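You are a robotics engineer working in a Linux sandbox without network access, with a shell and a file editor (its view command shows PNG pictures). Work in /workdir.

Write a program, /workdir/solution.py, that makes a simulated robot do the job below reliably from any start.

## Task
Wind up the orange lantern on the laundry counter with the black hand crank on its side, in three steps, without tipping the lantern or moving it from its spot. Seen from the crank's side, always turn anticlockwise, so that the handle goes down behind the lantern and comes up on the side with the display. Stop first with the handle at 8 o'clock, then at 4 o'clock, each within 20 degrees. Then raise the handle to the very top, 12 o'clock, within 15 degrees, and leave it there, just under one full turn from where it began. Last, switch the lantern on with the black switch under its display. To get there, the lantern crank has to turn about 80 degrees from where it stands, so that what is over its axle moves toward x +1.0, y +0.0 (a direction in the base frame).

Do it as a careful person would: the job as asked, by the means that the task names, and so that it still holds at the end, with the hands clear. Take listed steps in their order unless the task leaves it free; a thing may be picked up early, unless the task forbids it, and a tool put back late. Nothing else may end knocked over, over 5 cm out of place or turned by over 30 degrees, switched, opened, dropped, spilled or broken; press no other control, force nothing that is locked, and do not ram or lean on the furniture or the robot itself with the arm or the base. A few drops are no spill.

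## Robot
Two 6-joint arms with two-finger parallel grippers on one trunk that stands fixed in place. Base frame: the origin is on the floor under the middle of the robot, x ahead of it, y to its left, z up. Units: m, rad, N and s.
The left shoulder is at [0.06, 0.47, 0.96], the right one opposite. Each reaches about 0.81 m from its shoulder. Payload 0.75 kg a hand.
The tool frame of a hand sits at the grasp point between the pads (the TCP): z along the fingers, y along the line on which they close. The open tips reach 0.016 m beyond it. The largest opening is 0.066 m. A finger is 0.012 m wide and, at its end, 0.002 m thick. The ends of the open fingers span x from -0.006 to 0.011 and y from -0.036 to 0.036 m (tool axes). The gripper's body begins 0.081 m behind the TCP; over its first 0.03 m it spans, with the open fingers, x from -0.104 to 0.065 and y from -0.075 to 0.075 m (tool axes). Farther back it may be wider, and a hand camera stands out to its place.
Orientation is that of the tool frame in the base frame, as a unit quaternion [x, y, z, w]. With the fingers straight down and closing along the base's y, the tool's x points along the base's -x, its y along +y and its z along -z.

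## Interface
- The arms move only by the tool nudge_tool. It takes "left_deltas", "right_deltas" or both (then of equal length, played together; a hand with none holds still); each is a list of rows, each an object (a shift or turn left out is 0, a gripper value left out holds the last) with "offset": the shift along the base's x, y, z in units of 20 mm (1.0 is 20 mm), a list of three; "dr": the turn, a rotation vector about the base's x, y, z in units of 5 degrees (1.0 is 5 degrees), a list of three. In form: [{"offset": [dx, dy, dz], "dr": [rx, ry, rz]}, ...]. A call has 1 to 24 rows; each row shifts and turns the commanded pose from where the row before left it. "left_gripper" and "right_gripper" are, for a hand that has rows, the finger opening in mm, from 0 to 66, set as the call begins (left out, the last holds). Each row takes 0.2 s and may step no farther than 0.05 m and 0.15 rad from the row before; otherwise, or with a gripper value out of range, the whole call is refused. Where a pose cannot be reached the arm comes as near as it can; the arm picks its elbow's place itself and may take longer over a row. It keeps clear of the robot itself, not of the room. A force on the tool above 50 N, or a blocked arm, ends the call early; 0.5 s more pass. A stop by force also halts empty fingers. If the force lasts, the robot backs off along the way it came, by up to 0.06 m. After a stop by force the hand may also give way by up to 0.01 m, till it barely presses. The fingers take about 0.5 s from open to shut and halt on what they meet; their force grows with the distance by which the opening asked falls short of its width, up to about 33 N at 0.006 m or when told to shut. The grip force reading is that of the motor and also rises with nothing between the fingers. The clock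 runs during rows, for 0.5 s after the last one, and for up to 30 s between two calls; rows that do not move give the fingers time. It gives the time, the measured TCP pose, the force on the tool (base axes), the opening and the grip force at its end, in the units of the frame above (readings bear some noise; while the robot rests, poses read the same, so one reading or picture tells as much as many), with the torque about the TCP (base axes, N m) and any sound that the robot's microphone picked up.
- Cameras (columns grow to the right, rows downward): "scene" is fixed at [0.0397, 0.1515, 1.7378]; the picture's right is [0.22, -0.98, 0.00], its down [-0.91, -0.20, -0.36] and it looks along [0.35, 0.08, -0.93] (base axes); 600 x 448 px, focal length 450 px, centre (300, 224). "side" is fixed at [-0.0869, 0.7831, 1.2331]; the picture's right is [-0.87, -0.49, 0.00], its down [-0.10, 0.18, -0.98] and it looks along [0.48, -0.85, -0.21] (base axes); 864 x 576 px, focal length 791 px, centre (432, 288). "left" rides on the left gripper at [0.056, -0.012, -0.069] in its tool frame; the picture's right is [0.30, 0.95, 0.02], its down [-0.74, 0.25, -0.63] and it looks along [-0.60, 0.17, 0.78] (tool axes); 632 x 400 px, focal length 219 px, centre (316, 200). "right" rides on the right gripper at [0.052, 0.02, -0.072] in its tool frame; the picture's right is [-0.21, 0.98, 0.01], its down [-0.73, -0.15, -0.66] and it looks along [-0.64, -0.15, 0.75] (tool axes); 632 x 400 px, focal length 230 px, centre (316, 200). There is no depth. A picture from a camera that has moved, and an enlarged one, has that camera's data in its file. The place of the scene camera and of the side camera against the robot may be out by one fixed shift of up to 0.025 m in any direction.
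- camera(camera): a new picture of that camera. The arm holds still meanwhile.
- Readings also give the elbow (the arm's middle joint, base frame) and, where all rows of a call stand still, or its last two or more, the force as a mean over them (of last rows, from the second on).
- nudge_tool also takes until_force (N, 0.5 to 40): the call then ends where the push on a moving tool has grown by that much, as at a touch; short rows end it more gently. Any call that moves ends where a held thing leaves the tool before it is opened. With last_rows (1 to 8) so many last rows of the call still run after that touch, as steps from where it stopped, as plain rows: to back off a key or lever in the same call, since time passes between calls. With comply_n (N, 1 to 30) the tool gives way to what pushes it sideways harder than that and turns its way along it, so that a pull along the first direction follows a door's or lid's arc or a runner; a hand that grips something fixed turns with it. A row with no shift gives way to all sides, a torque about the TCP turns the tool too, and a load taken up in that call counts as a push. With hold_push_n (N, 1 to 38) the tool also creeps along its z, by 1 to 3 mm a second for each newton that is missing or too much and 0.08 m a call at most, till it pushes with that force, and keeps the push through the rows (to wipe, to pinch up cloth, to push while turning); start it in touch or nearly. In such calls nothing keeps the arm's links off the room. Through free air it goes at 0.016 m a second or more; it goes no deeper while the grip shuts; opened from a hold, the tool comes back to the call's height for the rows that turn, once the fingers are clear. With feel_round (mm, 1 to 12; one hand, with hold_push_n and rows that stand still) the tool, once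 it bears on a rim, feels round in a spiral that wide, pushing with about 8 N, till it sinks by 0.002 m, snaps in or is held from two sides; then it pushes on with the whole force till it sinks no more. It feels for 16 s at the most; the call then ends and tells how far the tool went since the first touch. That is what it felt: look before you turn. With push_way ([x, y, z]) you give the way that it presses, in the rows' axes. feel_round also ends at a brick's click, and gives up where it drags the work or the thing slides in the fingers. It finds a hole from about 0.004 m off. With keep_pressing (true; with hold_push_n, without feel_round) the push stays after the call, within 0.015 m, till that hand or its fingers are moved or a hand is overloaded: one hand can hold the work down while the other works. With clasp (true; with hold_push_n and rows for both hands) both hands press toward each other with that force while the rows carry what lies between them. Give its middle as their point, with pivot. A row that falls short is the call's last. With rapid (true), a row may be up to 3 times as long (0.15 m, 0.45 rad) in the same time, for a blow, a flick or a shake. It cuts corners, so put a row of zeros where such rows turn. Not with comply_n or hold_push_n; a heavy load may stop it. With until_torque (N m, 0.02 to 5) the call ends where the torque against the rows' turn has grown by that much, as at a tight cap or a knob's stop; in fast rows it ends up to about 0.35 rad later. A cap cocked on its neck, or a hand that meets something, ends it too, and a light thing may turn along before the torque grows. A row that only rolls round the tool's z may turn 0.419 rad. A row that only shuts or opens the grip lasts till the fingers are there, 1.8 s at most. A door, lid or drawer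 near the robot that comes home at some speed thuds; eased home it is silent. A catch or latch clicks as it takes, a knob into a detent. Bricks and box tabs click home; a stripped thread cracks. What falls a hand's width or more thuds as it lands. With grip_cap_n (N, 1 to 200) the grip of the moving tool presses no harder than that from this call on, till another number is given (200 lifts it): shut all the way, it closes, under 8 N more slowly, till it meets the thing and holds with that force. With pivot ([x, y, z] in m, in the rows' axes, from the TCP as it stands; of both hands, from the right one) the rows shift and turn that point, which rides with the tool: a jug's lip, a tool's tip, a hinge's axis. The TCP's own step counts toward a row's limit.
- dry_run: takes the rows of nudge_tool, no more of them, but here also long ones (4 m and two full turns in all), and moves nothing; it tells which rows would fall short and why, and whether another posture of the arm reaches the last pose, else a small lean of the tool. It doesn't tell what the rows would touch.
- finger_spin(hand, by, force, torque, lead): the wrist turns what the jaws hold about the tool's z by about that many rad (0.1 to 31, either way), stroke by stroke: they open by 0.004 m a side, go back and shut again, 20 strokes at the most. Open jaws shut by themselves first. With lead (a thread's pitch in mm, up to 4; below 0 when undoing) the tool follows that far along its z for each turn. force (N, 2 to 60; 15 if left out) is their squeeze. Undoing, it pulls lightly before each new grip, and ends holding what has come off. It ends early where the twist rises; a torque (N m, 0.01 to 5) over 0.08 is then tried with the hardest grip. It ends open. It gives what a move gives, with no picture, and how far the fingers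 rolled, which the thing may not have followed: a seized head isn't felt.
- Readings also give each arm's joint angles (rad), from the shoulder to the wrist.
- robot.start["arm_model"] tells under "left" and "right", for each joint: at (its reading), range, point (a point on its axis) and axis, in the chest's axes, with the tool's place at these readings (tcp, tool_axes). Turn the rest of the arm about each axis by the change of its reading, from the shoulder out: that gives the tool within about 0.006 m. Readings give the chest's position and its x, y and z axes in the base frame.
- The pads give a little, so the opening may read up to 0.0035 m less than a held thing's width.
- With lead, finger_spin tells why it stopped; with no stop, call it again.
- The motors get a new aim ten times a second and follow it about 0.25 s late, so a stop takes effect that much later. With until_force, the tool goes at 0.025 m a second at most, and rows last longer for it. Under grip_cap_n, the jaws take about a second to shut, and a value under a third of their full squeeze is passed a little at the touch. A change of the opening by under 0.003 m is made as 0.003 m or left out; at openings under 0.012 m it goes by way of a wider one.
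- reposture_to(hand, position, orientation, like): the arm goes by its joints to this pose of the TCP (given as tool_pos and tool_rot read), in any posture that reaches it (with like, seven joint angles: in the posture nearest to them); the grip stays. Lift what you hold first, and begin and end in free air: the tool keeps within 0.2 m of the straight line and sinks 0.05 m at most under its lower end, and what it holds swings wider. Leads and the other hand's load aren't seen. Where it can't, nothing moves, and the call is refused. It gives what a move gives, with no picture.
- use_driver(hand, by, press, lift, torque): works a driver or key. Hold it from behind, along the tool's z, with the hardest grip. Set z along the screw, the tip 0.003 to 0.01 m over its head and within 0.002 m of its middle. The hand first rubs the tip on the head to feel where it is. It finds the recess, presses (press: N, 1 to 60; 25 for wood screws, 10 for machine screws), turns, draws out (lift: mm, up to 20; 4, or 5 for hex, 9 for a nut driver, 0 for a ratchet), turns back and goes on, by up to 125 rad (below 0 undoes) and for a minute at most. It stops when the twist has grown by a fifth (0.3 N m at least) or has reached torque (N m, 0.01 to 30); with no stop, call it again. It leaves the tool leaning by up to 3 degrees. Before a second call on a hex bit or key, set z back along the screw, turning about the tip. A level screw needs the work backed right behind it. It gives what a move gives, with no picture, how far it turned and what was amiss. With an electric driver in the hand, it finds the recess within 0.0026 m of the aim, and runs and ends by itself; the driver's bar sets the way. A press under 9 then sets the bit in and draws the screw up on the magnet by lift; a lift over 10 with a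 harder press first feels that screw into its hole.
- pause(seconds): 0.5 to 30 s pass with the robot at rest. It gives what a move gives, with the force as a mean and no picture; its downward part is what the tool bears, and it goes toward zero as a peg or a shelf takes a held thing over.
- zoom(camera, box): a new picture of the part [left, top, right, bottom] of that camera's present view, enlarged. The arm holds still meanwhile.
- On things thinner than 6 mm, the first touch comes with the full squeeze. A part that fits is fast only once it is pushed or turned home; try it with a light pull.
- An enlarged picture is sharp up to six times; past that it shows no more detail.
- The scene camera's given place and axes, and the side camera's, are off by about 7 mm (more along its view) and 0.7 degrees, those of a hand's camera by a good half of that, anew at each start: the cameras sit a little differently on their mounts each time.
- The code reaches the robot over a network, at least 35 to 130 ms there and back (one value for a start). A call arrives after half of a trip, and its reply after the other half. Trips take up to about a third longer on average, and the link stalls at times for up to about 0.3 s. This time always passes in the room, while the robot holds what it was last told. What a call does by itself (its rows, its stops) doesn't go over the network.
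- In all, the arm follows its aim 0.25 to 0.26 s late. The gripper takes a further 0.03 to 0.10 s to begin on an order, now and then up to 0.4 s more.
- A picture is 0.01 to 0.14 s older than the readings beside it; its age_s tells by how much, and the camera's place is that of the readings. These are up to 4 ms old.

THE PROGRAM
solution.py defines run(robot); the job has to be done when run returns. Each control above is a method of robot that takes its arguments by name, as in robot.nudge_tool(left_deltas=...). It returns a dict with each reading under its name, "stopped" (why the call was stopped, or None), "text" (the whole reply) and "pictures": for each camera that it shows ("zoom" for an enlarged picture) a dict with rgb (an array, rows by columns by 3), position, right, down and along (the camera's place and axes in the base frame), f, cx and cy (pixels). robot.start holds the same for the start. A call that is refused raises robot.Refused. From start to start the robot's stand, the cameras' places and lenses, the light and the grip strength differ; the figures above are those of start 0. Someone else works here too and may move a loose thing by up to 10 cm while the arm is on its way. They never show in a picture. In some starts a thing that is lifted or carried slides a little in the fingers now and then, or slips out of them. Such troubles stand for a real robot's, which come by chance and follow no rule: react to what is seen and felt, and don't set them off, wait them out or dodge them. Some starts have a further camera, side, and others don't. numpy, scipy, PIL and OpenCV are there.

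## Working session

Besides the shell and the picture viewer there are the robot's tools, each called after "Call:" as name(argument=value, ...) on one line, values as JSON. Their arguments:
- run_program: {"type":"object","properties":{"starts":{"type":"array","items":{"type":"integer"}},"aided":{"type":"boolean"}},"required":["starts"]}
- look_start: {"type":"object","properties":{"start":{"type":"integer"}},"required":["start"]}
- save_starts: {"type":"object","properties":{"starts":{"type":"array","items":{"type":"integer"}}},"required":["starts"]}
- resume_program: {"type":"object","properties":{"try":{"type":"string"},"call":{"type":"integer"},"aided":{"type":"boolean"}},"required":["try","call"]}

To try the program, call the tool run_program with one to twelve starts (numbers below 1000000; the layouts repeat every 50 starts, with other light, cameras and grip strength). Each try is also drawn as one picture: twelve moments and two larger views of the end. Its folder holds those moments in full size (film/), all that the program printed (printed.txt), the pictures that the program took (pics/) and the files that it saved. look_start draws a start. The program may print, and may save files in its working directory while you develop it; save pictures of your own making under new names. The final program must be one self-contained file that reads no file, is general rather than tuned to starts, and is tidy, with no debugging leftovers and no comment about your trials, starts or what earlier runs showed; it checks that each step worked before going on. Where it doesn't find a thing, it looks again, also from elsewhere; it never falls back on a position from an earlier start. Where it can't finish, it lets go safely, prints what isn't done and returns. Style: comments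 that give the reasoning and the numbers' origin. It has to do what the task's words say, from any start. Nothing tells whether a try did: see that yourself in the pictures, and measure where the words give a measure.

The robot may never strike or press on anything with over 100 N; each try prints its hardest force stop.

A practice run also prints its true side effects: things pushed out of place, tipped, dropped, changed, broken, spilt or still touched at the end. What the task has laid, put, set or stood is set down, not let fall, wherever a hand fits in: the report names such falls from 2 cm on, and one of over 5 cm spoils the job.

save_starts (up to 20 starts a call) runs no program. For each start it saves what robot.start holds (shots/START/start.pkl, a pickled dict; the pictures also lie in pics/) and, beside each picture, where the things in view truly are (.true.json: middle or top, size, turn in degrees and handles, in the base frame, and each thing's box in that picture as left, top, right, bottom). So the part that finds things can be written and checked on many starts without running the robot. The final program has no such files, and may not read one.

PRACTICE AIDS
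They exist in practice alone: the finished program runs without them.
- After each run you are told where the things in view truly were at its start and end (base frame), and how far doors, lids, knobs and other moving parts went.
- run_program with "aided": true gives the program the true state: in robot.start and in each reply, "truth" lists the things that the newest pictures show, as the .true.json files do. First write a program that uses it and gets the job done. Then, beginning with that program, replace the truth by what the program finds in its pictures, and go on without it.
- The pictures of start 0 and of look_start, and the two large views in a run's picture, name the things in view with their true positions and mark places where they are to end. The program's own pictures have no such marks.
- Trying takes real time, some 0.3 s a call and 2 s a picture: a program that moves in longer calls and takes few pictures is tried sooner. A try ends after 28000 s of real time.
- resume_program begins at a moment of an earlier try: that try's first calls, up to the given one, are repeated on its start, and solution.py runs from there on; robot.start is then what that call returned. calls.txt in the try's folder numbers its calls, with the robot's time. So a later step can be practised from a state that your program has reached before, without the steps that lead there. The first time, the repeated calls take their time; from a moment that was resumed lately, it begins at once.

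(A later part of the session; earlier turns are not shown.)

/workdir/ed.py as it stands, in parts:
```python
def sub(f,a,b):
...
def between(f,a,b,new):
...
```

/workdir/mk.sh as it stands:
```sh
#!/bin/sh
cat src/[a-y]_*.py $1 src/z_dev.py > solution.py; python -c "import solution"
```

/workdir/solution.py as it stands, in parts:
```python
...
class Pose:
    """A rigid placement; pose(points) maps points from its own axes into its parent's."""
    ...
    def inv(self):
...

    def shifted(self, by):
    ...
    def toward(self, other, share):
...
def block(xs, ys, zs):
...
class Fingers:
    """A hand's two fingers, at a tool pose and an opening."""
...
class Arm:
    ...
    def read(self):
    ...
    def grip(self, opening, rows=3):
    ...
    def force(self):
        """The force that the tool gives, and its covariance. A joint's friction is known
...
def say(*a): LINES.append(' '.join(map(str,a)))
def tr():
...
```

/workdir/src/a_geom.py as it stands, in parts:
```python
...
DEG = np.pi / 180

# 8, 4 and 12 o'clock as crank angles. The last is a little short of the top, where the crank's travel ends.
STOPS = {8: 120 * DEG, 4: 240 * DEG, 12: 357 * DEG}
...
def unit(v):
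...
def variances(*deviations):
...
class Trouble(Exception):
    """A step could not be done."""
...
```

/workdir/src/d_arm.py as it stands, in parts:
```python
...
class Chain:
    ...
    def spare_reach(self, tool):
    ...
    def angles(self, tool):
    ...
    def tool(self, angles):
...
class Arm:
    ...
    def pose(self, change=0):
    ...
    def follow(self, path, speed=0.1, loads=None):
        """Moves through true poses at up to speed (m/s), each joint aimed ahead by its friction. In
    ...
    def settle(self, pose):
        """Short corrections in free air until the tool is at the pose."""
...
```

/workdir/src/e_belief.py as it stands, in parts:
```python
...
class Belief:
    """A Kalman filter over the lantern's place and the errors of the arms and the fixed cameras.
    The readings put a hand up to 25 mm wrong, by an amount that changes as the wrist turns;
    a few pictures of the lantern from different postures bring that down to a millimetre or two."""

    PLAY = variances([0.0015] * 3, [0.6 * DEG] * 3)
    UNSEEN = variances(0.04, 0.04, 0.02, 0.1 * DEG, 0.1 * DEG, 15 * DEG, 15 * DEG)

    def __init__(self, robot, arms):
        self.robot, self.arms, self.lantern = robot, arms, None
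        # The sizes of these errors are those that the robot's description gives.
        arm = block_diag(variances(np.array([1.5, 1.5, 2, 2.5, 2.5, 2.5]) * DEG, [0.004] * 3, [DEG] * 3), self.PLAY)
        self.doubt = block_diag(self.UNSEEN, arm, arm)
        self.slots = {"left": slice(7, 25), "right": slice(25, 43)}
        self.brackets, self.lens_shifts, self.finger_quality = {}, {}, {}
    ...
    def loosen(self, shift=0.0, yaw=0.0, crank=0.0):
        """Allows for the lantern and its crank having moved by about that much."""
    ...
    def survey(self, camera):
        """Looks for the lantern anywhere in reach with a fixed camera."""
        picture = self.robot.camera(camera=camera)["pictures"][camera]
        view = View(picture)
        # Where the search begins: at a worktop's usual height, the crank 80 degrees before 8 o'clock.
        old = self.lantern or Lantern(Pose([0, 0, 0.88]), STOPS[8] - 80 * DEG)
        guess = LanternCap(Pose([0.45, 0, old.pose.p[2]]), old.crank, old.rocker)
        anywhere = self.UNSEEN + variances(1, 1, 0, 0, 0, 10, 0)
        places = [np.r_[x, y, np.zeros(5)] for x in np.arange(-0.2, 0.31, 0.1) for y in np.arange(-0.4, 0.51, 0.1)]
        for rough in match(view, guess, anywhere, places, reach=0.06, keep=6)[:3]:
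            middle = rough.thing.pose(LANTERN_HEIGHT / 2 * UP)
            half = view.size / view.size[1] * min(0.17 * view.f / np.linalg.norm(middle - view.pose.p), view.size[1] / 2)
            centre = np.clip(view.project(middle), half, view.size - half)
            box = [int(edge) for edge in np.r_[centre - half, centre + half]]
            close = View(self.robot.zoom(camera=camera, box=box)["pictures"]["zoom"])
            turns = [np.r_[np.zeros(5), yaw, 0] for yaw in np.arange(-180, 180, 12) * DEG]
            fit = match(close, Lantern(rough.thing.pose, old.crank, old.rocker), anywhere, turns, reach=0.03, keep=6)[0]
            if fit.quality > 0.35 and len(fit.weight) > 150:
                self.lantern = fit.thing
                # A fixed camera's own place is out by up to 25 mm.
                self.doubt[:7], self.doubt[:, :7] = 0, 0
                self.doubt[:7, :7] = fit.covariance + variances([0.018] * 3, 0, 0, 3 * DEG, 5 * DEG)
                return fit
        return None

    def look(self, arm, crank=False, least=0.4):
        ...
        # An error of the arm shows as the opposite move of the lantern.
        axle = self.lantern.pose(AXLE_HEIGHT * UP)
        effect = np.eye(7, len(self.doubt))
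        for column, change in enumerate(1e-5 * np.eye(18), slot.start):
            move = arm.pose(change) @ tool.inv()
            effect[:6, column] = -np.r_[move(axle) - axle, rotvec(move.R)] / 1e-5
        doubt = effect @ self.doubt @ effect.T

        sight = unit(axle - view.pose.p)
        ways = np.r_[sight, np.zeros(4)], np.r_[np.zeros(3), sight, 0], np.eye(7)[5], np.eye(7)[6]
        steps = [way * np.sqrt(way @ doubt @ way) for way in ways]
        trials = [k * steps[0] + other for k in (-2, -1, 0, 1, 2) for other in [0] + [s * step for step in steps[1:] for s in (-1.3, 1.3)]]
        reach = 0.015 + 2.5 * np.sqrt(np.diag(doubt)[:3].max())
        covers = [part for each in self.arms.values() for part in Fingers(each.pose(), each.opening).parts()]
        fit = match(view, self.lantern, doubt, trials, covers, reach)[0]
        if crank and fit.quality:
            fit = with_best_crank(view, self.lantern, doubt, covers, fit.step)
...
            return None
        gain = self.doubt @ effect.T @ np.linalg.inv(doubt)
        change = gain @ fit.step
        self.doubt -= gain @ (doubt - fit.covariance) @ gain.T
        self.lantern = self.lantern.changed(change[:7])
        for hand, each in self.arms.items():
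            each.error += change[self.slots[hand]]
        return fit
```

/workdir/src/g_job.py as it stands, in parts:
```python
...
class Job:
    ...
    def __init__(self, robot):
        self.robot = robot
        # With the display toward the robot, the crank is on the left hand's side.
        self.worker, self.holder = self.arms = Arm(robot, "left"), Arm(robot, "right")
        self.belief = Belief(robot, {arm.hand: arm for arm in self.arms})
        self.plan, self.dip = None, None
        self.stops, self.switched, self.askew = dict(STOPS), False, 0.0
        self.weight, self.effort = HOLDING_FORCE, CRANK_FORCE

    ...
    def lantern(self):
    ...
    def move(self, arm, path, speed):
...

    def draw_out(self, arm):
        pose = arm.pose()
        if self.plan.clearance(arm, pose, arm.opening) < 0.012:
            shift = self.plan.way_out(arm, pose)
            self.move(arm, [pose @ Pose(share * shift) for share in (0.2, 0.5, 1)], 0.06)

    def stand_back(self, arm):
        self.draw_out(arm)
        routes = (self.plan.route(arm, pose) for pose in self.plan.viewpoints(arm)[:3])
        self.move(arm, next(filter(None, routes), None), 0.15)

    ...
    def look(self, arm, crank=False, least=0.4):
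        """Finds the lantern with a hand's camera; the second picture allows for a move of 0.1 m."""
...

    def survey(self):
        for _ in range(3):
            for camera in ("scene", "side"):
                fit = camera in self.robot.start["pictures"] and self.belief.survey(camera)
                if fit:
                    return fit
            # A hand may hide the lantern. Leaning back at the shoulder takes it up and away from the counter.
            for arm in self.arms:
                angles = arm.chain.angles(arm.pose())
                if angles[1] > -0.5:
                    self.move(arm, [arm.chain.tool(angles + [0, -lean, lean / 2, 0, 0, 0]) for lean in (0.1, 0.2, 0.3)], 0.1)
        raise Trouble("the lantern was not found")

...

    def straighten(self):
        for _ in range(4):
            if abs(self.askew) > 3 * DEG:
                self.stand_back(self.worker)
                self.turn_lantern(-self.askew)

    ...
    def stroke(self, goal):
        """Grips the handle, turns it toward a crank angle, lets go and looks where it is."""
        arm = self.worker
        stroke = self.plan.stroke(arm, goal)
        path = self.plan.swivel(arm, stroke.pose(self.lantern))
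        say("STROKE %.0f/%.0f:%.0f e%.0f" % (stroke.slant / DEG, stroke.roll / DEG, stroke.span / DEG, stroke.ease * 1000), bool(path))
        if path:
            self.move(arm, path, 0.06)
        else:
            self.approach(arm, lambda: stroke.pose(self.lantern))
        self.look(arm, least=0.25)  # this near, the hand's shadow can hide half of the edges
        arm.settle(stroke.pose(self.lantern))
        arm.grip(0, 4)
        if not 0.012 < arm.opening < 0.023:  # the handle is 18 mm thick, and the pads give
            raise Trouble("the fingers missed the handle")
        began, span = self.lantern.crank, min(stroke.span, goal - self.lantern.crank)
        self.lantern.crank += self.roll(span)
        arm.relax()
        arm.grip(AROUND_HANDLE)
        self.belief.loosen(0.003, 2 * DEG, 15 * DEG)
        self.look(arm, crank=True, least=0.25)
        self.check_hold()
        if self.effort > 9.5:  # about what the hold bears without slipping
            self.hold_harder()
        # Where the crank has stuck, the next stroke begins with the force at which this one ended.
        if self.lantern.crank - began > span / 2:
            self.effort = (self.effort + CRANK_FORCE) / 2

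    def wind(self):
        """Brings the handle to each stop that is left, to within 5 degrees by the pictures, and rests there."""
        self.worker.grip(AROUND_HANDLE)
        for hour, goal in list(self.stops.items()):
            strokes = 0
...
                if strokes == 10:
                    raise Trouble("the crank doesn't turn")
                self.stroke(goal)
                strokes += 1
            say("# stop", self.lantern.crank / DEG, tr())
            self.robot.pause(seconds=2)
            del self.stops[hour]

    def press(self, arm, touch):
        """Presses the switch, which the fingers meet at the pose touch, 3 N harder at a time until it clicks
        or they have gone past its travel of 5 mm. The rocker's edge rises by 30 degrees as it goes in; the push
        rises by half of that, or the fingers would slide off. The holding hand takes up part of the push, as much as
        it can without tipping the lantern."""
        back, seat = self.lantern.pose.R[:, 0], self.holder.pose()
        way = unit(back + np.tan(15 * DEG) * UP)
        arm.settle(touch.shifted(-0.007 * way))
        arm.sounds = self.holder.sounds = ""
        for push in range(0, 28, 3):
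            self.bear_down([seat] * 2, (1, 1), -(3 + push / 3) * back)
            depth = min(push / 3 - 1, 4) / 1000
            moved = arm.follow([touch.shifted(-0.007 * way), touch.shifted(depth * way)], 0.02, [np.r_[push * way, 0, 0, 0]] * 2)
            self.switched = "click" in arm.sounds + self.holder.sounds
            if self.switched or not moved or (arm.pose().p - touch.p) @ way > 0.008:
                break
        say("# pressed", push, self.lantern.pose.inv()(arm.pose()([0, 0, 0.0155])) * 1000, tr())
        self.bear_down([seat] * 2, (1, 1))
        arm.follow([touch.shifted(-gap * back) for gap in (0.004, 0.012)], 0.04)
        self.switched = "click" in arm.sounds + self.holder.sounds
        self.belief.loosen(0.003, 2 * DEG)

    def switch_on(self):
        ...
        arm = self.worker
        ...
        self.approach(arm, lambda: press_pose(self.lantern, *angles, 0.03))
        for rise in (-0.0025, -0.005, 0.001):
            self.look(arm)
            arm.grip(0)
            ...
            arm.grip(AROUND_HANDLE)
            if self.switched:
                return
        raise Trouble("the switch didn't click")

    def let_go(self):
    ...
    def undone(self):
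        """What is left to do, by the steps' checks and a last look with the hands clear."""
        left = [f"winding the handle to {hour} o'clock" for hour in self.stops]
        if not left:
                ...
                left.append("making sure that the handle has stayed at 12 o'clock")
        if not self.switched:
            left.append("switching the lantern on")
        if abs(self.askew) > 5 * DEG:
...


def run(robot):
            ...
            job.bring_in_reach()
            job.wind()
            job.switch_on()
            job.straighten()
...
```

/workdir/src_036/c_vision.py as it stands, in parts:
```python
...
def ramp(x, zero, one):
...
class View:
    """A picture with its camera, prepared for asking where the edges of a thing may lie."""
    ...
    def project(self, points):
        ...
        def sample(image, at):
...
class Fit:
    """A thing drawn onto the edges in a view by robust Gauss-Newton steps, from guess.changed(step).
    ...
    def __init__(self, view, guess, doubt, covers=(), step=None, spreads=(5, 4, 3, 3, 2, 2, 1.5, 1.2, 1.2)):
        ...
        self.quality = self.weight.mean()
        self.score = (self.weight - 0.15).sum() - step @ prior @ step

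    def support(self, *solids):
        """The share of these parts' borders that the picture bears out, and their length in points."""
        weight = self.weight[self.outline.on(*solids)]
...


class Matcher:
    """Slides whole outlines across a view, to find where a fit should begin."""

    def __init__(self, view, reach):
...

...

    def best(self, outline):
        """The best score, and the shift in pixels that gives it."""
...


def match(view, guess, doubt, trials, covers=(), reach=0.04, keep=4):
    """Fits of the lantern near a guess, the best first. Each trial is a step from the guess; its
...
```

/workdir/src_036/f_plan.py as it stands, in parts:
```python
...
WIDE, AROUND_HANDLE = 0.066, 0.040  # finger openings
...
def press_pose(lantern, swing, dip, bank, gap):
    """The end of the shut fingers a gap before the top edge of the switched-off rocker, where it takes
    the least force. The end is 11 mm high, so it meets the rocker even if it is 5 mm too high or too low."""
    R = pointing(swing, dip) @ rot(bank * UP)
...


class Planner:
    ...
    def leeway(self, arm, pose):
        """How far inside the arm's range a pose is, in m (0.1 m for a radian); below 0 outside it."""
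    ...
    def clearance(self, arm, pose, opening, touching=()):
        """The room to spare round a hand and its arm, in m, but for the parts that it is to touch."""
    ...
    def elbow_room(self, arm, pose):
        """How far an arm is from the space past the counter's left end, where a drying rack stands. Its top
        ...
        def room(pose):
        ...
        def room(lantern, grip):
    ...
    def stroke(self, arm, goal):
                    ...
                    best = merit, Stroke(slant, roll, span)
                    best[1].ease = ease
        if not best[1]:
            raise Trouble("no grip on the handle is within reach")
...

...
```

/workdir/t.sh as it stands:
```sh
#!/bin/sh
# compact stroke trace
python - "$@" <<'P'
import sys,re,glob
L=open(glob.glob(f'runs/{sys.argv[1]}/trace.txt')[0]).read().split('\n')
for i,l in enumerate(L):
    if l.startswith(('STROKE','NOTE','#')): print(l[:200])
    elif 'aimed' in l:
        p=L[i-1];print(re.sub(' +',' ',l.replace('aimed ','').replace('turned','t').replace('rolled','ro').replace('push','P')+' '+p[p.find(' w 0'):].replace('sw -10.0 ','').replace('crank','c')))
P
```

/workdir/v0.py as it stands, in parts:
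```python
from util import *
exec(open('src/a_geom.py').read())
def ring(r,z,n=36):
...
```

Call:
run_program(starts=[9,63,3,7], aided=true)

```text
start 9: the program ran to its end; ended at 278 s after 154 calls; force stops 0; side effects: none; picture: runs/039_start9/film.png
truly, at the start (base frame, m): lantern crank middle [0.525, 0.051, 0.982], turned to 40.0 degrees (shut 0.0, open 360.0); lantern switch middle [0.455, -0.011, 0.921], turned to -10.0 degrees (shut -10.0, open 10.0); wind-up lantern middle [0.504, -0.01, 0.987], turned -89.0 degrees; canvas shoe middle [0.471, -0.35, 0.913], turned -3.0 degrees; hand towel middle [0.557, 0.474, 0.938], its own corners [[0.385, 0.451, 0.82], [0.707, 0.463, 0.809], [0.719, 0.479, 0.841], [0.403, 0.497, 0.821]], 12% lying open; shoe dryer button middle [0.573, -0.388, 0.896], slid to -0.0 (shut 0.0, open 0.003)
truly, at the end (base frame, m): lantern crank middle [0.494, 0.053, 0.99], turned to 353.2 degrees (shut 0.0, open 360.0); lantern switch middle [0.452, -0.01, 0.921], turned to 10.0 degrees (shut -10.0, open 10.0); wind-up lantern middle [0.501, -0.008, 0.987], turned -87.0 degrees; canvas shoe middle [0.471, -0.35, 0.913], turned -3.0 degrees; shoe dryer button middle [0.573, -0.388, 0.896], slid to -0.0 (shut 0.0, open 0.003); tea towel middle [0.693, 0.391, 1.19], its own corners [[0.549, 0.387, 1.087], [0.822, 0.375, 1.096], [0.831, 0.404, 1.089], [0.559, 0.407, 1.098]], 12% lying open
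truly, parts that move: lantern crank turns from 0 (shut) to 360 (open) degrees: 40 at the start, 40 to 353.2 on the way, 353.2 at the end; lantern switch turns from -10 (shut) to 10 (open) degrees: -10 at the start, -10 to 10 on the way, 10 at the end; shoe dryer button slides from 0 (shut) to 3 (open) mm: -0 at the start, -0 to -0 on the way, -0 at the end; sewing drawer slides from 0 (shut) to 390 (open) mm: 0 at the start, 0 to 0 on the way, 0 at the end
{'tilt': 0, 'back': 0.2, 'top': 353.2, 'shift': 7, 'yaw': 3.0, 't': 277.6} || crank 353.2 sw 10.0 d[-3  2] yaw +2 tilt 0 [] ['pressed 3 [-54.2  -1.5  55.4] ']

start 63: the program ran to its end; ended at 428 s after 256 calls; force stops 0; side effects: none; picture: runs/039_start63/film.png
truly, at the start (base frame, m): lantern crank middle [0.546, -0.074, 0.987], turned to 40.0 degrees (shut 0.0, open 360.0); lantern switch middle [0.454, -0.057, 0.925], turned to -10.0 degrees (shut -10.0, open 10.0); wind-up lantern middle [0.485, -0.095, 0.991], turned -141.0 degrees; canvas shoe middle [0.421, -0.443, 0.917], turned -8.0 degrees; shoe dryer button middle [0.519, -0.49, 0.9], slid to -0.0 (shut 0.0, open 0.003); hand towel middle [0.583, 0.37, 0.942], its own corners [[0.41, 0.362, 0.824], [0.732, 0.345, 0.814], [0.746, 0.36, 0.846], [0.433, 0.407, 0.825]], 12% lying open
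truly, at the end (base frame, m): lantern crank middle [0.524, -0.052, 0.994], turned to 354.1 degrees (shut 0.0, open 360.0); lantern switch middle [0.448, -0.053, 0.926], turned to 10.0 degrees (shut -10.0, open 10.0); wind-up lantern middle [0.478, -0.092, 0.991], turned -142.0 degrees; canvas shoe middle [0.421, -0.443, 0.917], turned -8.0 degrees; shoe dryer button middle [0.519, -0.49, 0.9], slid to -0.0 (shut 0.0, open 0.003); tea towel middle [0.711, 0.274, 1.194], its own corners [[0.567, 0.284, 1.091], [0.838, 0.246, 1.1], [0.85, 0.275, 1.093], [0.58, 0.302, 1.102]], 12% lying open; hand towel middle [0.583, 0.37, 0.942], its own corners [[0.41, 0.362, 0.824], [0.732, 0.345, 0.814], [0.746, 0.36, 0.846], [0.433, 0.407, 0.825]], 12% lying open
truly, parts that move: lantern crank turns from 0 (shut) to 360 (open) degrees: 40 at the start, 40 to 354.1 on the way, 354.1 at the end; lantern switch turns from -10 (shut) to 10 (open) degrees: -10 at the start, -10 to 10 on the way, 10 at the end; shoe dryer button slides from 0 (shut) to 3 (open) mm: -0 at the start, -0 to -0 on the way, -0 at the end; sewing drawer slides from 0 (shut) to 390 (open) mm: 0 at the start, 0 to 0 on the way, 0 at the end
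{'tilt': 0, 'back': 0.5, 'top': 354.1, 'shift': 7, 'yaw': 19.0, 't': 428.2} || crank 354.1 sw 10.0 d[-7  3] yaw -1 tilt 0 [] ['pressed 9 [-53.6  -2.7  54.7] ']

start 3: the program ran to its end; ended at 251 s after 145 calls; force stops 0; side effects: none; picture: runs/039_start3/film.png
truly, at the start (base frame, m): lantern crank middle [0.478, 0.138, 0.984], turned to 40.0 degrees (shut 0.0, open 360.0); lantern switch middle [0.406, 0.079, 0.923], turned to -10.0 degrees (shut -10.0, open 10.0); wind-up lantern middle [0.455, 0.078, 0.989], turned -91.0 degrees; canvas shoe middle [0.448, -0.257, 0.915], turned 0.0 degrees; hand towel middle [0.49, 0.571, 0.939], its own corners [[0.32, 0.538, 0.822], [0.641, 0.568, 0.811], [0.652, 0.584, 0.843], [0.336, 0.586, 0.823]], 12% lying open; tea towel middle [0.63, 0.495, 1.192], its own corners [[0.487, 0.484, 1.089], [0.76, 0.486, 1.098], [0.768, 0.516, 1.09], [0.496, 0.504, 1.1]], 12% lying open; shoe dryer button middle [0.552, -0.289, 0.898], slid to -0.0 (shut 0.0, open 0.003)
truly, at the end (base frame, m): lantern crank middle [0.45, 0.14, 0.992], turned to 352.8 degrees (shut 0.0, open 360.0); lantern switch middle [0.405, 0.079, 0.923], turned to 10.0 degrees (shut -10.0, open 10.0); wind-up lantern middle [0.455, 0.079, 0.989], turned -90.0 degrees; canvas shoe middle [0.448, -0.257, 0.915], turned 0.0 degrees; shoe dryer button middle [0.552, -0.289, 0.898], slid to -0.0 (shut 0.0, open 0.003); tea towel middle [0.63, 0.495, 1.192], its own corners [[0.487, 0.484, 1.089], [0.76, 0.486, 1.098], [0.768, 0.516, 1.09], [0.496, 0.504, 1.1]], 12% lying open; hand towel middle [0.49, 0.571, 0.939], its own corners [[0.32, 0.538, 0.822], [0.641, 0.568, 0.811], [0.652, 0.584, 0.843], [0.336, 0.586, 0.823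]], 12% lying open
truly, parts that move: lantern crank turns from 0 (shut) to 360 (open) degrees: 40 at the start, 40 to 352.9 on the way, 352.8 at the end; lantern switch turns from -10 (shut) to 10 (open) degrees: -10 at the start, -10 to 10 on the way, 10 at the end; shoe dryer button slides from 0 (shut) to 3 (open) mm: -0 at the start, -0 to -0 on the way, -0 at the end; sewing drawer slides from 0 (shut) to 390 (open) mm: 0 at the start, 0 to 0 on the way, 0 at the end
{'tilt': 0, 'back': 0.1, 'top': 352.9, 'shift': 5, 'yaw': 1.0, 't': 250.6} || crank 352.8 sw 10.0 d[0 1] yaw +1 tilt 0 [] ['pressed 3 [-52.9  -0.1  56.2] ']

start 7: the program ran to its end; ended at 264 s after 156 calls; force stops 0; side effects: none; picture: runs/039_start7/film.png
truly, at the start (base frame, m): lantern crank middle [0.446, 0.126, 0.996], turned to 40.0 degrees (shut 0.0, open 360.0); lantern switch middle [0.453, 0.032, 0.935], turned to -10.0 degrees (shut -10.0, open 10.0); wind-up lantern middle [0.483, 0.072, 1.001], turned -36.0 degrees; canvas shoe middle [0.461, -0.284, 0.927], turned -1.0 degrees; hand towel middle [0.521, 0.542, 0.951], its own corners [[0.35, 0.514, 0.834], [0.672, 0.536, 0.823], [0.683, 0.552, 0.855], [0.367, 0.561, 0.835]], 12% lying open
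truly, at the end (base frame, m): lantern crank middle [0.43, 0.101, 1.004], turned to 353.9 degrees (shut 0.0, open 360.0); lantern switch middle [0.455, 0.029, 0.935], turned to 10.0 degrees (shut -10.0, open 10.0); wind-up lantern middle [0.482, 0.07, 1.001], turned -34.0 degrees; canvas shoe middle [0.461, -0.284, 0.927], turned -1.0 degrees; tea towel middle [0.66, 0.463, 1.204], its own corners [[0.516, 0.455, 1.101], [0.79, 0.451, 1.11], [0.798, 0.481, 1.102], [0.526, 0.475, 1.112]], 12% lying open; hand towel middle [0.521, 0.542, 0.951], its own corners [[0.35, 0.514, 0.834], [0.672, 0.536, 0.823], [0.683, 0.552, 0.855], [0.367, 0.561, 0.835]], 12% lying open
truly, parts that move: lantern crank turns from 0 (shut) to 360 (open) degrees: 40 at the start, 40 to 353.9 on the way, 353.9 at the end; lantern switch turns from -10 (shut) to 10 (open) degrees: -10 at the start, -10 to 10 on the way, 10 at the end; sewing drawer slides from 0 (shut) to 390 (open) mm: 62.7 at the start, 62.7 to 62.7 on the way, 62.7 at the end; tweezers arm turns from 0 (shut) to 3 (open) degrees: -0 at the start, -0 to -0 on the way, -0 at the end; shoe dryer button slides from 0 (shut) to 3 (open) mm: -0 at the start, -0 to -0 on the way, -0 at the end
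{'tilt': 0, 'back': 0.2, 'top': 353.9, 'shift': 2, 'yaw': 2.0, 't': 264.4} || crank 353.9 sw 10.0 d[-1 -2] yaw +2 tilt 0 [] ['pressed 18 [-55.5   1.   57.5]']
```

```bash
cd /workdir && python - <<'E'
import pickle,numpy as np
for s in (9,63,3,7):
    L=[e for e in pickle.load(open(f'runs/039_start{s}/log.pkl','rb')) if 'o' in e]
    print(s,'max right %.0f left %.0f'%tuple(max(np.linalg.norm(e['o'][h+'_contact_force']) for e in L) for h in('right','left')))
E
for s in 9 63 3 7; do grep -h -E '^# stop' runs/039_start$s/trace.txt | cut -c1-90; grep -c STROKE runs/039_start$s/trace.txt; done; ./t.sh 039_start63 | grep -E 'STROKE|seat|turned' | sed 's/ tilt 0//; s/sw -10.0//' | paste - - | cut -c1-140
```

```text
9 max right 42 left 33
63 max right 44 left 45
3 max right 38 left 32
7 max right 38 left 33
# stop 119.97239259039185 || crank 119.8 sw -10.0 d[1 0] yaw +0 tilt 0
# stop 236.91473012205606 || crank 236.8 sw -10.0 d[-5  3] yaw +3 tilt 0
# stop 353.6024807033868 || crank 353.2 sw -10.0 d[-3  2] yaw +2 tilt 0
8
# stop 120.38126009407 || crank 119.6 sw -10.0 d[-5 -2] yaw +19 tilt 0
# stop 240.60320760354915 || crank 240.6 sw -10.0 d[-5 -2] yaw +19 tilt 0
# stop 355.8770018910133 || crank 354.1 sw -10.0 d[-1 -3] yaw +17 tilt 0
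18
# stop 115.8360879778787 || crank 115.9 sw -10.0 d[1 0] yaw +1 tilt 0
# stop 240.15673993618438 || crank 239.8 sw -10.0 d[-4  3] yaw +1 tilt 0
# stop 352.5373526979189 || crank 352.9 sw -10.0 d[0 1] yaw +1 tilt 0
6
# stop 121.83790224658777 || crank 121.3 sw -10.0 d[-1  0] yaw +0 tilt 0
# stop 241.1767850572444 || crank 240.7 sw -10.0 d[-1 -1] yaw +1 tilt 0
# stop 354.08211315716727 || crank 353.9 sw -10.0 d[-1 -2] yaw +2 tilt 0
7
# seat [ 0.8 -0.1  1.7] || crank 40.0  d[0 0] yaw -1	# turned 5.240610039149089 || crank 40.0  d[-2  0] yaw +5
# turned 11.476352957678134 || crank 40.0  d[-4 -1] yaw +11	# turned 18.591674745842703 || crank 40.0  d[-4 -2] yaw +18
STROKE 62/102:20 e11 False	# seat [1.7 1.9 3.1] || crank 58.7  d[-4 -2] yaw +18
STROKE 54/98:15 e9 True	# seat [1.8 2.5 3.1] || crank 70.2  d[-4 -2] yaw +18
STROKE 54/94:10 e6 True	# seat [1.3 2.3 2.7] || crank 79.8  d[-4 -2] yaw +18
STROKE 62/90:10 e1 True	# seat [1.7 2.5 2.8] || crank 82.9  d[-4 -2] yaw +18
STROKE 62/86:7 e5 True	# seat [1.4 2.3 2.7] || crank 89.8  d[-4 -2] yaw +18
STROKE 54/66:15 e1 False	# seat [2.1 2.4 2.7] || crank 105.6  d[-4 -2] yaw +18
STROKE 54/66:14 e5 True	# seat [2.3 1.9 2.7] || crank 119.6  d[-5 -2] yaw +19
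STROKE 50/66:20 e1 True	# seat [2.3 2.  2.7] || crank 139.8  d[-5 -2] yaw +19
STROKE 46/62:20 e3 True	# seat [2.5 1.9 2.7] || crank 159.4  d[-5 -2] yaw +19
STROKE 54/58:27 e2 True	# seat [2.4 1.4 2.8] || crank 186.1  d[-5 -2] yaw +19
STROKE 46/50:27 e1 True	# seat [2.3 1.5 2.8] || crank 212.3  d[-5 -2] yaw +19
STROKE 54/50:28 e9 True	# seat [2.1 1.3 2.8] || crank 240.6  d[-5 -2] yaw +19
STROKE 58/54:29 e10 True	# seat [2.5 1.1 2.8] || crank 268.0  d[-5 -1] yaw +19
STROKE 58/50:22 e12 True	# seat [2.3 1.4 2.8] || crank 289.4  d[-5 -1] yaw +19
STROKE 58/54:22 e11 True	# seat [2.2 1.1 2.8] || crank 311.2  d[-5 -1] yaw +19
STROKE 58/58:23 e11 True	# seat [2.  0.8 2.8] || crank 324.5  d[-5 -1] yaw +19
STROKE 58/114:32 e12 False	# seat [-0.4  2.4  2.7] || crank 345.6  d[-2 -2] yaw +17
STROKE 58/102:11 e12 True	# seat [-1.1  2.5  2.7] || crank 354.1  d[-1 -3] yaw +17
# turned 11.496763464380983 || crank 354.1 sw 10.0 d[-4  0] yaw +10	# turned 4.410472748236606 || crank 354.1 sw 10.0 d[-6  2] yaw +3
# turned 0.8701557325423845 || crank 354.1 sw 10.0 d[-7  3] yaw -1	
```

View /workdir/runs/039_start63/film.png

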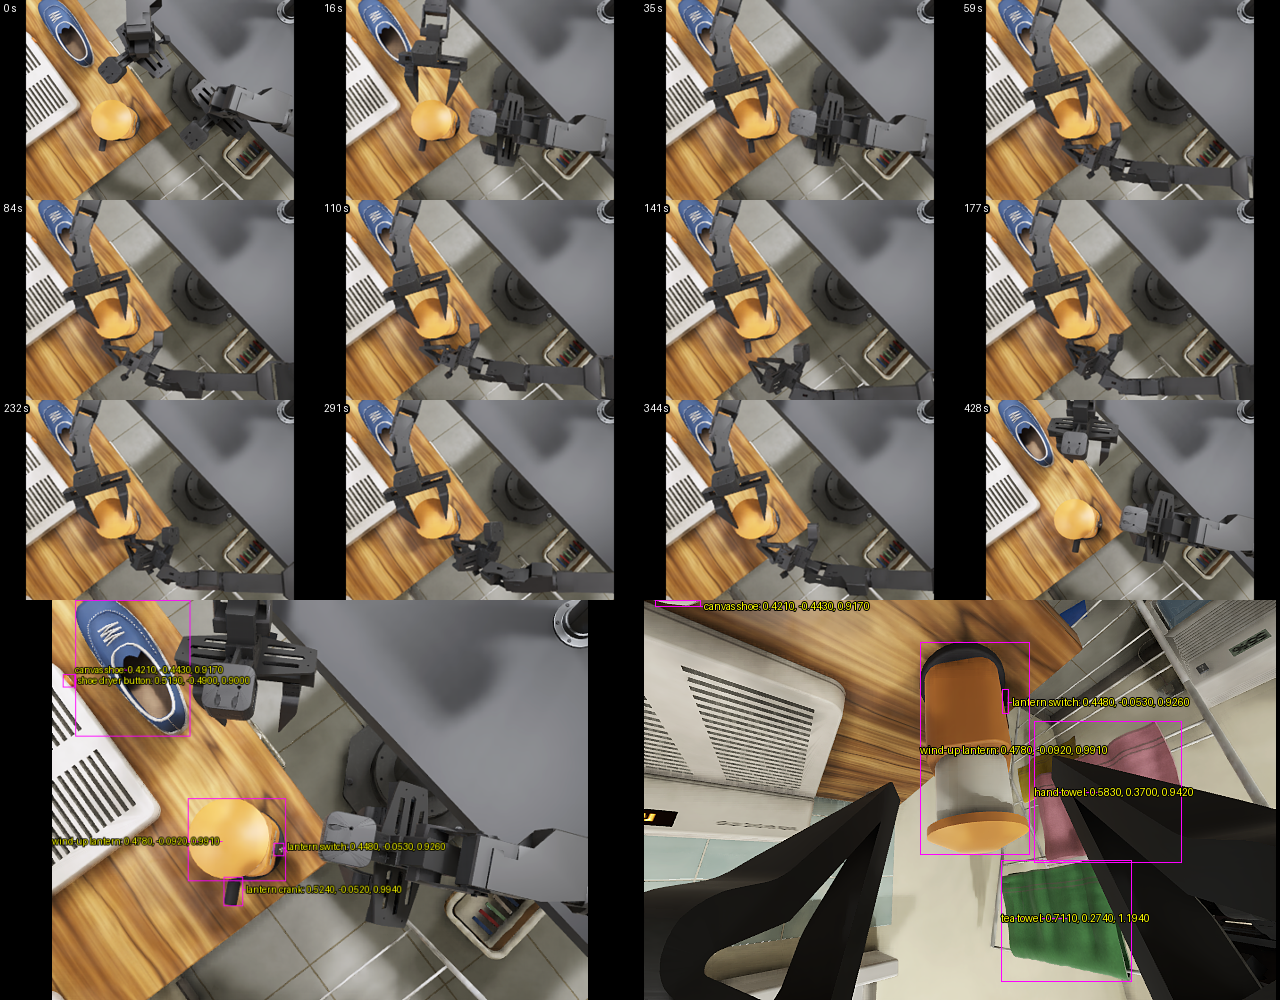

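```bash
cd /workdir && cat > e1.py <<'E'
from ed import *
import re
g='g_job.py'
sub(g,"self.stops, self.switched, self.askew = dict(STOPS), False, 0.0","self.stopped_at, self.switched, self.askew = {}, False, 0.0")
between(g,"    def wind(","    def press(",'''    def wind(self, hour):
        """Brings the handle to a stop, to within 5 degrees by the pictures, and lets it rest there."""
        self.worker.grip(AROUND_HANDLE)
        goal, strokes = STOPS[hour], 0
        while self.lantern.crank < goal - 5 * DEG:
            if strokes == 12:  # even at the edge of the arm's reach a stroke gains 10 degrees
                raise Trouble("the crank doesn't turn")
            self.stroke(goal)
            strokes += 1
        say("# stop", self.lantern.crank / DEG, tr())
        self.robot.pause(seconds=2)
        self.stopped_at[hour] = self.lantern.crank
        print(f"The handle rests {(self.lantern.crank - goal + (goal + 15 * DEG) % (30 * DEG) - 15 * DEG) / DEG:+.0f} degrees from {hour} o'clock.")

''')
sub(g,"(self.lantern.crank - goal + (goal + 15 * DEG) % (30 * DEG) - 15 * DEG)","(self.lantern.crank - STOPS[hour])")
sub(g,"        goal, strokes = STOPS[hour], 0\n","        goal, strokes = min(STOPS[hour], 357 * DEG), 0  # the crank's travel ends at the top\n")
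between('a_geom.py',"# 8, 4 and 12","\n\ndef rot",'''# The task's three stops, by their hour, as angles anticlockwise from 12 o'clock.
STOPS = {8: 120 * DEG, 4: 240 * DEG, 12: 360 * DEG}
''')
between(g,"        left = [f\"winding","        if not self.switched:\n            left",'''        if 12 in self.stopped_at:
            self.belief.loosen(0.003, 2 * DEG, 15 * DEG)
            if any(self.belief.look(arm, crank=True) for arm in self.arms):
                self.stopped_at[12] = self.lantern.crank
        left = [f"bringing the handle to rest at {hour} o'clock" for hour, goal in STOPS.items()
                if abs(self.stopped_at.get(hour, np.inf) - goal) > 15 * DEG]
''')
sub(g,"            job.wind()\n",'''            for hour in STOPS:
                if hour not in job.stopped_at:
                    job.wind(hour)
''')
sub(g,'''            if self.switched:
                return
''','''            if self.switched:
                print("The switch has clicked over.")
                return
''')
sub(g,'''        for rise in (-0.0025''','''        # The fingers' end reaches 2.5 mm above its middle line; it holds best if it doesn't overlap the rocker.
        for rise in (-0.0025''')
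sub(g,'''        if self.effort > 9.5:''','''        if self.effort > 9.5:''')
sub(g,'''    def draw_out(self, arm):
''','''    def draw_out(self, arm):
        """Takes a hand that is close to anything straight into free air."""
''')
sub(g,'''    def stand_back(self, arm):
''','''    def stand_back(self, arm):
        """Takes a hand to where it is clear of the lantern and sees all of it."""
''')
sub(g,'''    def survey(self):
''','''    def survey(self):
        """Finds the lantern with whichever fixed camera sees it."""
''')
sub(g,'''    def straighten(self):
''','''    def straighten(self):
        """Turns the lantern back by as much as it was turned to bring the crank in reach."""
''')
sub(g,'''rises by half of that, or the fingers would slide off. The holding hand takes up part of the push, as much as
        it can without tipping the lantern."""''','''rises by only half of that, or the fingers would slide off. The holding hand pushes back with about a third
        of the force: the cap is nearly four times as high as the switch, so more would tip the lantern."""''')
sub('f_plan.py','''where it takes
    the least force. The end is 11 mm high, so it meets the rocker even if it is 5 mm too high or too low."""''','''where it takes
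    the least force. The hand is swung about the vertical, dipped and banked from pointing square at it."""''')
for f in('c_vision.py','e_belief.py'):
    s=open('src/'+f).read();s=re.sub(r'\btrial','seed',s);open('src/'+f,'w').write(s)
b='e_belief.py'
sub(b,'''            if fit.quality > 0.35 and''','''            # Chance edges bear out about a quarter of an outline, the real ones more than half.
            if fit.quality > 0.35 and''')
sub(b,'''        if fit.quality < least or''','''        # With six freedoms, a chi-square over 30 comes by chance once in 25000 times.
        if fit.quality < least or''')
sub(b,'''        sight = unit(axle''','''        # Sliding the outline covers shifts across the view; seeds cover distance, roll, yaw and the crank.
        sight = unit(axle''')
sub(b,'''    PLAY = variances([0.0015] * 3, [0.6 * DEG] * 3)
''','''    PLAY = variances([0.0015] * 3, [0.6 * DEG] * 3)  # backlash and bending, which change from move to move
    # The lantern's x, y, z, two tilts, yaw and crank before a close look. It stands flat, so it hardly tilts.
''')
sub(b,'''        for rough in match(''','''        # The cap is found first; each likely place is then enlarged, and the whole lantern tried in every direction.
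        for rough in match(''')
sub('c_vision.py','''        self.score = (self.weight - 0.15)''','''        # A point that meets no edge costs a little, or the longest outline would always win.
        self.score = (self.weight - 0.15)''')
E
python e1.py && cat > mkfinal.py <<'E'
import glob,re
s=''.join(open(f).read() for f in sorted(glob.glob('src/[a-y]_*.py')))
s=re.sub(r'(?m)^ *say\(.*\n','',s)
s=s.replace("                    best[1].ease = ease\n","")
i=s.index("\n    def support(");j=s.index("\n\nclass Matcher")
s=s[:i]+s[j:]
open('solution.py','w').write(s)
E
python mkfinal.py && python -c "import solution" && (python -m pyflakes solution.py; python -m pycodestyle --max-line-length=140 solution.py) 2>&1 | head; awk 'length>130{print FILENAME": "FNR": "length}' solution.py; grep -n -i -E 'say|truth|trial|\bruns?\b' solution.py; wc solution.py
python - <<'E'
import glob,json
S=set()
for f in glob.glob('/workdir/shots/*/pics/*scene*.true.json'):
    d=json.load(open(f))
    for t in (d if isinstance(d,list) else d.get('things',[])):
        if t['name']=='wind-up lantern': S.add(tuple(t['size']))
print(S)
E
```

```text
python3.13: No module named pyflakes
python3.13: No module named pycodestyle
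solution.py: 248: 134
solution.py: 660: 138
solution.py: 694: 131
1218:def run(robot):
 1238  8300 65918 solution.py
{(0.112, 0.112, 0.222)}
```

```bash
cd /workdir && awk 'length>122{print FNR": "$0}' solution.py; python - <<'E'
import ast,re,collections
s=open('solution.py').read();t=ast.parse(s)
names=set()
for n in ast.walk(t):
    if isinstance(n,(ast.FunctionDef,ast.ClassDef)): names.add(n.name)
    elif isinstance(n,ast.Name) and isinstance(n.ctx,ast.Store): names.add(n.id)
    elif isinstance(n,ast.Attribute) and isinstance(n.ctx,ast.Store): names.add(n.attr)
    elif isinstance(n,ast.alias): names.add(n.asname or n.name)
used={n.id for n in ast.walk(t) if isinstance(n,ast.Name) and isinstance(n.ctx,ast.Load)}|{n.attr for n in ast.walk(t) if isinstance(n,ast.Attribute) and isinstance(n.ctx,ast.Load)}
print(names-used)
for f in ast.walk(t):
    if isinstance(f,ast.FunctionDef):
        st={n.id for n in ast.walk(f) if isinstance(n,ast.Name) and isinstance(n.ctx,ast.Store)}|{a.arg for a in f.args.args}
        ld={n.id for n in ast.walk(f) if isinstance(n,ast.Name) and isinstance(n.ctx,ast.Load)}
        if st-ld-{'_','self'}: print(f.name,st-ld)
E
```

```text
202:         orange = ramp(warmth + 0.25 * ramp(value, 0.6, 1), 0.3, 0.5) * ramp(green / red, 1.05, 0.95) * ramp(value, 0.08, 0.2)
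230:             return np.take_along_axis(sample(self.colours, pixels + step * normals), np.reshape(kind, (-1, 1, 1)), 2)[..., 0]
248:         plan = cv2.remap(warmth, view.project(room(grid)).astype(np.float32), None, cv2.INTER_LINEAR, borderMode=cv2.BORDER_REPLICATE)
277:             marks = np.interp(np.arange(0, lengths.sum() - 1e-6, spacing), np.r_[0, lengths.cumsum()], np.arange(len(hull) + 1))
420:         shoulder = np.arctan2(np.hypot(*wrist[:2]), wrist[2]) - np.arctan2(fore * np.sin(elbow), upper + fore * np.cos(elbow))
463:         return Pose(self.reply[self.hand + "_tool_pos"], Rotation.from_quat(self.reply[self.hand + "_tool_rot"]).as_matrix())
499:             if self.reply["stopped"] or any(words in self.reply["text"] for words in ("now the measured", "out of reach")):
595:         fit = Fit(View(picture), Fingers(arm.reading, arm.opening), variances([0.004] * 3), spreads=(14, 10, 8, 6, 4, 3, 2, 1.5))
660:         seeds = [k * steps[0] + other for k in (-2, -1, 0, 1, 2) for other in [0] + [s * step for step in steps[1:] for s in (-1.3, 1.3)]]
667:         if fit.quality < least or len(fit.weight) < 60 or fit.step[:6] @ np.linalg.solve(doubt[:6, :6], fit.step[:6]) > 30:
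694:         balls += [[x, side * y, z, 0.011] for x in (-0.012, 0.012) for y in (0.025, 0.045, 0.066) for z in (-0.076, -0.09)]  # rail
739:         joints = min((angles - chain.limits[:, 0]).min() - 0.08, (chain.limits[:, 1] - angles).min() - 0.08, angles[4] - 0.2)
768:         x, y, z = self.corner.inv()(np.vstack([upper, fore, pose(block((-0.08, 0.05), (-0.05, 0.05), (-0.09,))), pose.p])).T
789:             return np.array([self.clearance(arm, pose, arm.opening), self.elbow_room(arm, pose), 3 * self.leeway(arm, pose)])
792:             wants = [np.min([wanted] + [has + gain * np.linalg.norm(pose.p - p) for p, has in ends], axis=0) for pose in poses]
801:             between = [one.toward(other, share) for one, other in zip(poses, poses[1:]) for share in np.arange(0, 1, 0.125)]
809:         t = np.sin(np.linspace(0, np.pi / 2, 5 + int(8 * turn)))[:, None] ** 2  # short steps at the ends, where it is tight
832:         ways = [[(start @ grip).toward(goal @ grip, t) @ Pose(R=rot(bow * np.sin(np.pi * t) * EY)) @ grip.inv() for t in shares]
871:             return min(0.05, arm.chain.spare_reach(pose)) + 10 * min(0, self.leeway(arm, pose)) - 0.01 * abs(dip - 18 * DEG)
915:         return max(product(np.arange(-60, 61, 10) * DEG, np.arange(15, 46, 5) * DEG, np.arange(-45, 46, 15) * DEG), key=merit)
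996:                     self.move(arm, [arm.chain.tool(angles + [0, -lean, lean / 2, 0, 0, 0]) for lean in (0.1, 0.2, 0.3)], 0.1)
1161:             moved = arm.follow([touch.shifted(-0.007 * way), touch.shifted(depth * way)], 0.02, [np.r_[push * way, 0, 0, 0]] * 2)
{'__init__', '__matmul__', 'run', '__call__', '_'}
```

```bash
cd /workdir && cat > e1.py <<'E'
from ed import *
v,a,b,p,g='c_vision.py','d_arm.py','e_belief.py','f_plan.py','g_job.py'
sub(v,"0.3, 0.5) * ramp(green / red, 1.05, 0.95) * ramp(value, 0.08, 0.2)","0.3, 0.5)\n        orange *= ramp(green / red, 1.05, 0.95) * ramp(value, 0.08, 0.2)")
sub(v,"            return np.take_along_axis(sample(self.colours, pixels + step * normals), np","            colours = sample(self.colours, pixels + step * normals)\n            return np.take_along_axis(colours, np")
sub(v,"        plan = cv2.remap(warmth, view.project(room(grid)).astype(np.float32), None","        pixels = view.project(room(grid)).astype(np.float32)\n        plan = cv2.remap(warmth, pixels, None")
sub(v,"            marks = np.interp(np.arange(0, lengths.sum() - 1e-6, spacing), np","            along = np.arange(0, lengths.sum() - 1e-6, spacing)\n            marks = np.interp(along, np")
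sub(a,"        shoulder = np.arctan2(np.hypot(*wrist[:2]), wrist[2]) - np.arctan2(fore * np.sin(elbow), upper + fore * np.cos(elbow))","        lean = np.arctan2(np.hypot(*wrist[:2]), wrist[2])\n        shoulder = lean - np.arctan2(fore * np.sin(elbow), upper + fore * np.cos(elbow))")
sub(a,'''        return Pose(self.reply[self.hand + "_tool_pos"], Rotation.from_quat(self.reply[self.hand + "_tool_rot"]).as_matrix())''','''        turn = Rotation.from_quat(self.reply[self.hand + "_tool_rot"])
        return Pose(self.reply[self.hand + "_tool_pos"], turn.as_matrix())''')
sub(a,'''            if self.reply["stopped"] or any(words in self.reply["text"] for words in ("now the measured", "out of reach")):''','''            fell_short = any(words in self.reply["text"] for words in ("now the measured", "out of reach"))
            if self.reply["stopped"] or fell_short:''')
sub(b,"        fit = Fit(View(picture), Fingers(arm.reading, arm.opening), var","        fingers = Fingers(arm.reading, arm.opening)\n        fit = Fit(View(picture), fingers, var")
sub(b,"        seeds = [k * steps[0] + other for k in (-2, -1, 0, 1, 2) for other in [0] + [s * step for step in steps[1:] for s in (-1.3, 1.3)]]","        turns = [0] + [k * step for step in steps[1:] for k in (-1.3, 1.3)]\n        seeds = [k * steps[0] + turn for k in (-2, -1, 0, 1, 2) for turn in turns]")
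sub(b,"        if fit.quality < least or len(fit.weight) < 60 or fit.step[:6] @ np.linalg.solve(doubt[:6, :6], fit.step[:6]) > 30:","        surprise = fit.step[:6] @ np.linalg.solve(doubt[:6, :6], fit.step[:6])\n        if fit.quality < least or len(fit.weight) < 60 or surprise > 30:")
sub(p,"[[x, side * y, z, 0.011] for x in (-0.012, 0.012) for y in (0.025, 0.045, 0.066) for z in (-0.076, -0.09)]  # rail","[[x, side * y, z, 0.011]  # rail\n                  for x in (-0.012, 0.012) for y in (0.025, 0.045, 0.066) for z in (-0.076, -0.09)]")
sub(p,"        joints = min((angles - chain.limits[:, 0]).min() - 0.08, (chain.limits[:, 1] - angles).min() - 0.08, angles[4] - 0.2)","        # The joints keep 5 degrees for corrections, and the wrist stays 11 degrees from straight, where it whips round.\n        low, high = chain.limits.T\n        joints = min(np.minimum(angles - low, high - angles).min() - 0.08, angles[4] - 0.2)")
sub(p,"        x, y, z = self.corner.inv()(np.vstack([upper, fore, pose(block((-0.08, 0.05), (-0.05, 0.05), (-0.09,))), pose.p])).T","        hand = pose(block((-0.08, 0.05), (-0.05, 0.05), (-0.09,)))\n        x, y, z = self.corner.inv()(np.vstack([upper, fore, hand, pose.p])).T")
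sub(p,"return np.array([self.clearance(arm, pose, arm.opening), self.elbow_room(arm, pose), 3 * self.leeway(arm, pose)])","return np.r_[self.clearance(arm, pose, arm.opening), self.elbow_room(arm, pose), 3 * self.leeway(arm, pose)]")
sub(p,"for p, has in ends], axis=0) for pose in poses]","for p, has in ends], axis=0)\n                     for pose in poses]")
sub(p,"[one.toward(other, share) for one, other in zip(poses, poses[1:]) for share in np.arange(0, 1, 0.125)]","[one.toward(other, k / 8) for one, other in zip(poses, poses[1:]) for k in range(8)]")
sub(p,"        t = np.sin(np.linspace(0, np.pi / 2, 5 + int(8 * turn)))[:, None] ** 2  # short steps at the ends, where it is tight","        # The steps are short at the ends, where it is tight.\n        t = np.sin(np.linspace(0, np.pi / 2, 5 + int(8 * turn)))[:, None] ** 2")
sub(p,''' @ grip.inv() for t in shares]
                for bow in''',''' @ grip.inv()
                 for t in shares] for bow in''')
sub(p,"            return min(0.05, arm.chain.spare_reach(pose)) + 10 * min(0, self.leeway(arm, pose)) - 0.01 * abs(dip - 18 * DEG)","            reach = min(0.05, arm.chain.spare_reach(pose)) + 10 * min(0, self.leeway(arm, pose))\n            return reach - 0.01 * abs(dip - 18 * DEG)")
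sub(p,"        return max(product(np.arange(-60, 61, 10) * DEG, np.arange(15, 46, 5) * DEG, np.arange(-45, 46, 15) * DEG), key=merit)","        return max(block(range(-60, 61, 10), range(15, 46, 5), range(-45, 46, 15)) * DEG, key=merit)")
sub(g,"                    self.move(arm, [arm.chain.tool(angles + [0, -lean, lean / 2, 0, 0, 0]) for lean in (0.1, 0.2, 0.3)], 0.1)","                    path = [arm.chain.tool(angles + [0, -lean, lean / 2, 0, 0, 0]) for lean in (0.1, 0.2, 0.3)]\n                    self.move(arm, path, 0.1)")
sub(g,'''            depth = min(push / 3 - 1, 4) / 1000
            moved = arm.follow([touch.shifted(-0.007 * way), touch.shifted(depth * way)], 0.02, [np.r_[push * way, 0, 0, 0]] * 2)
            self.switched = "click" in arm.sounds + self.holder.sounds
            if self.switched or''','''            depth = min(push / 3 - 1, 4) / 1000  # a stretched arm is stiff, so it also goes in by 1 mm at a time
            moved = arm.follow([before, touch.shifted(depth * way)], 0.02, [np.r_[push * way, 0, 0, 0]] * 2)
            if self.clicked() or''')
sub(g,'''        arm.settle(touch.shifted(-0.007 * way))
''','''        before = touch.shifted(-0.007 * way)
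        arm.settle(before)
''')
sub(g,'''        self.switched = "click" in arm.sounds + self.holder.sounds
''','''        self.switched = self.clicked()
''')
sub(g,'''    def press(self, arm, touch):''','''    def clicked(self):
        return any("click" in arm.sounds for arm in self.arms)

    def press(self, arm, touch):''')
E
python e1.py && python mkfinal.py && python -c "import solution" && awk 'length>122{print FNR": "$0}' solution.py; cp solution.py final_v1.py; rm -rf src_040; cp -r src src_040
```

```text
(no output)
```

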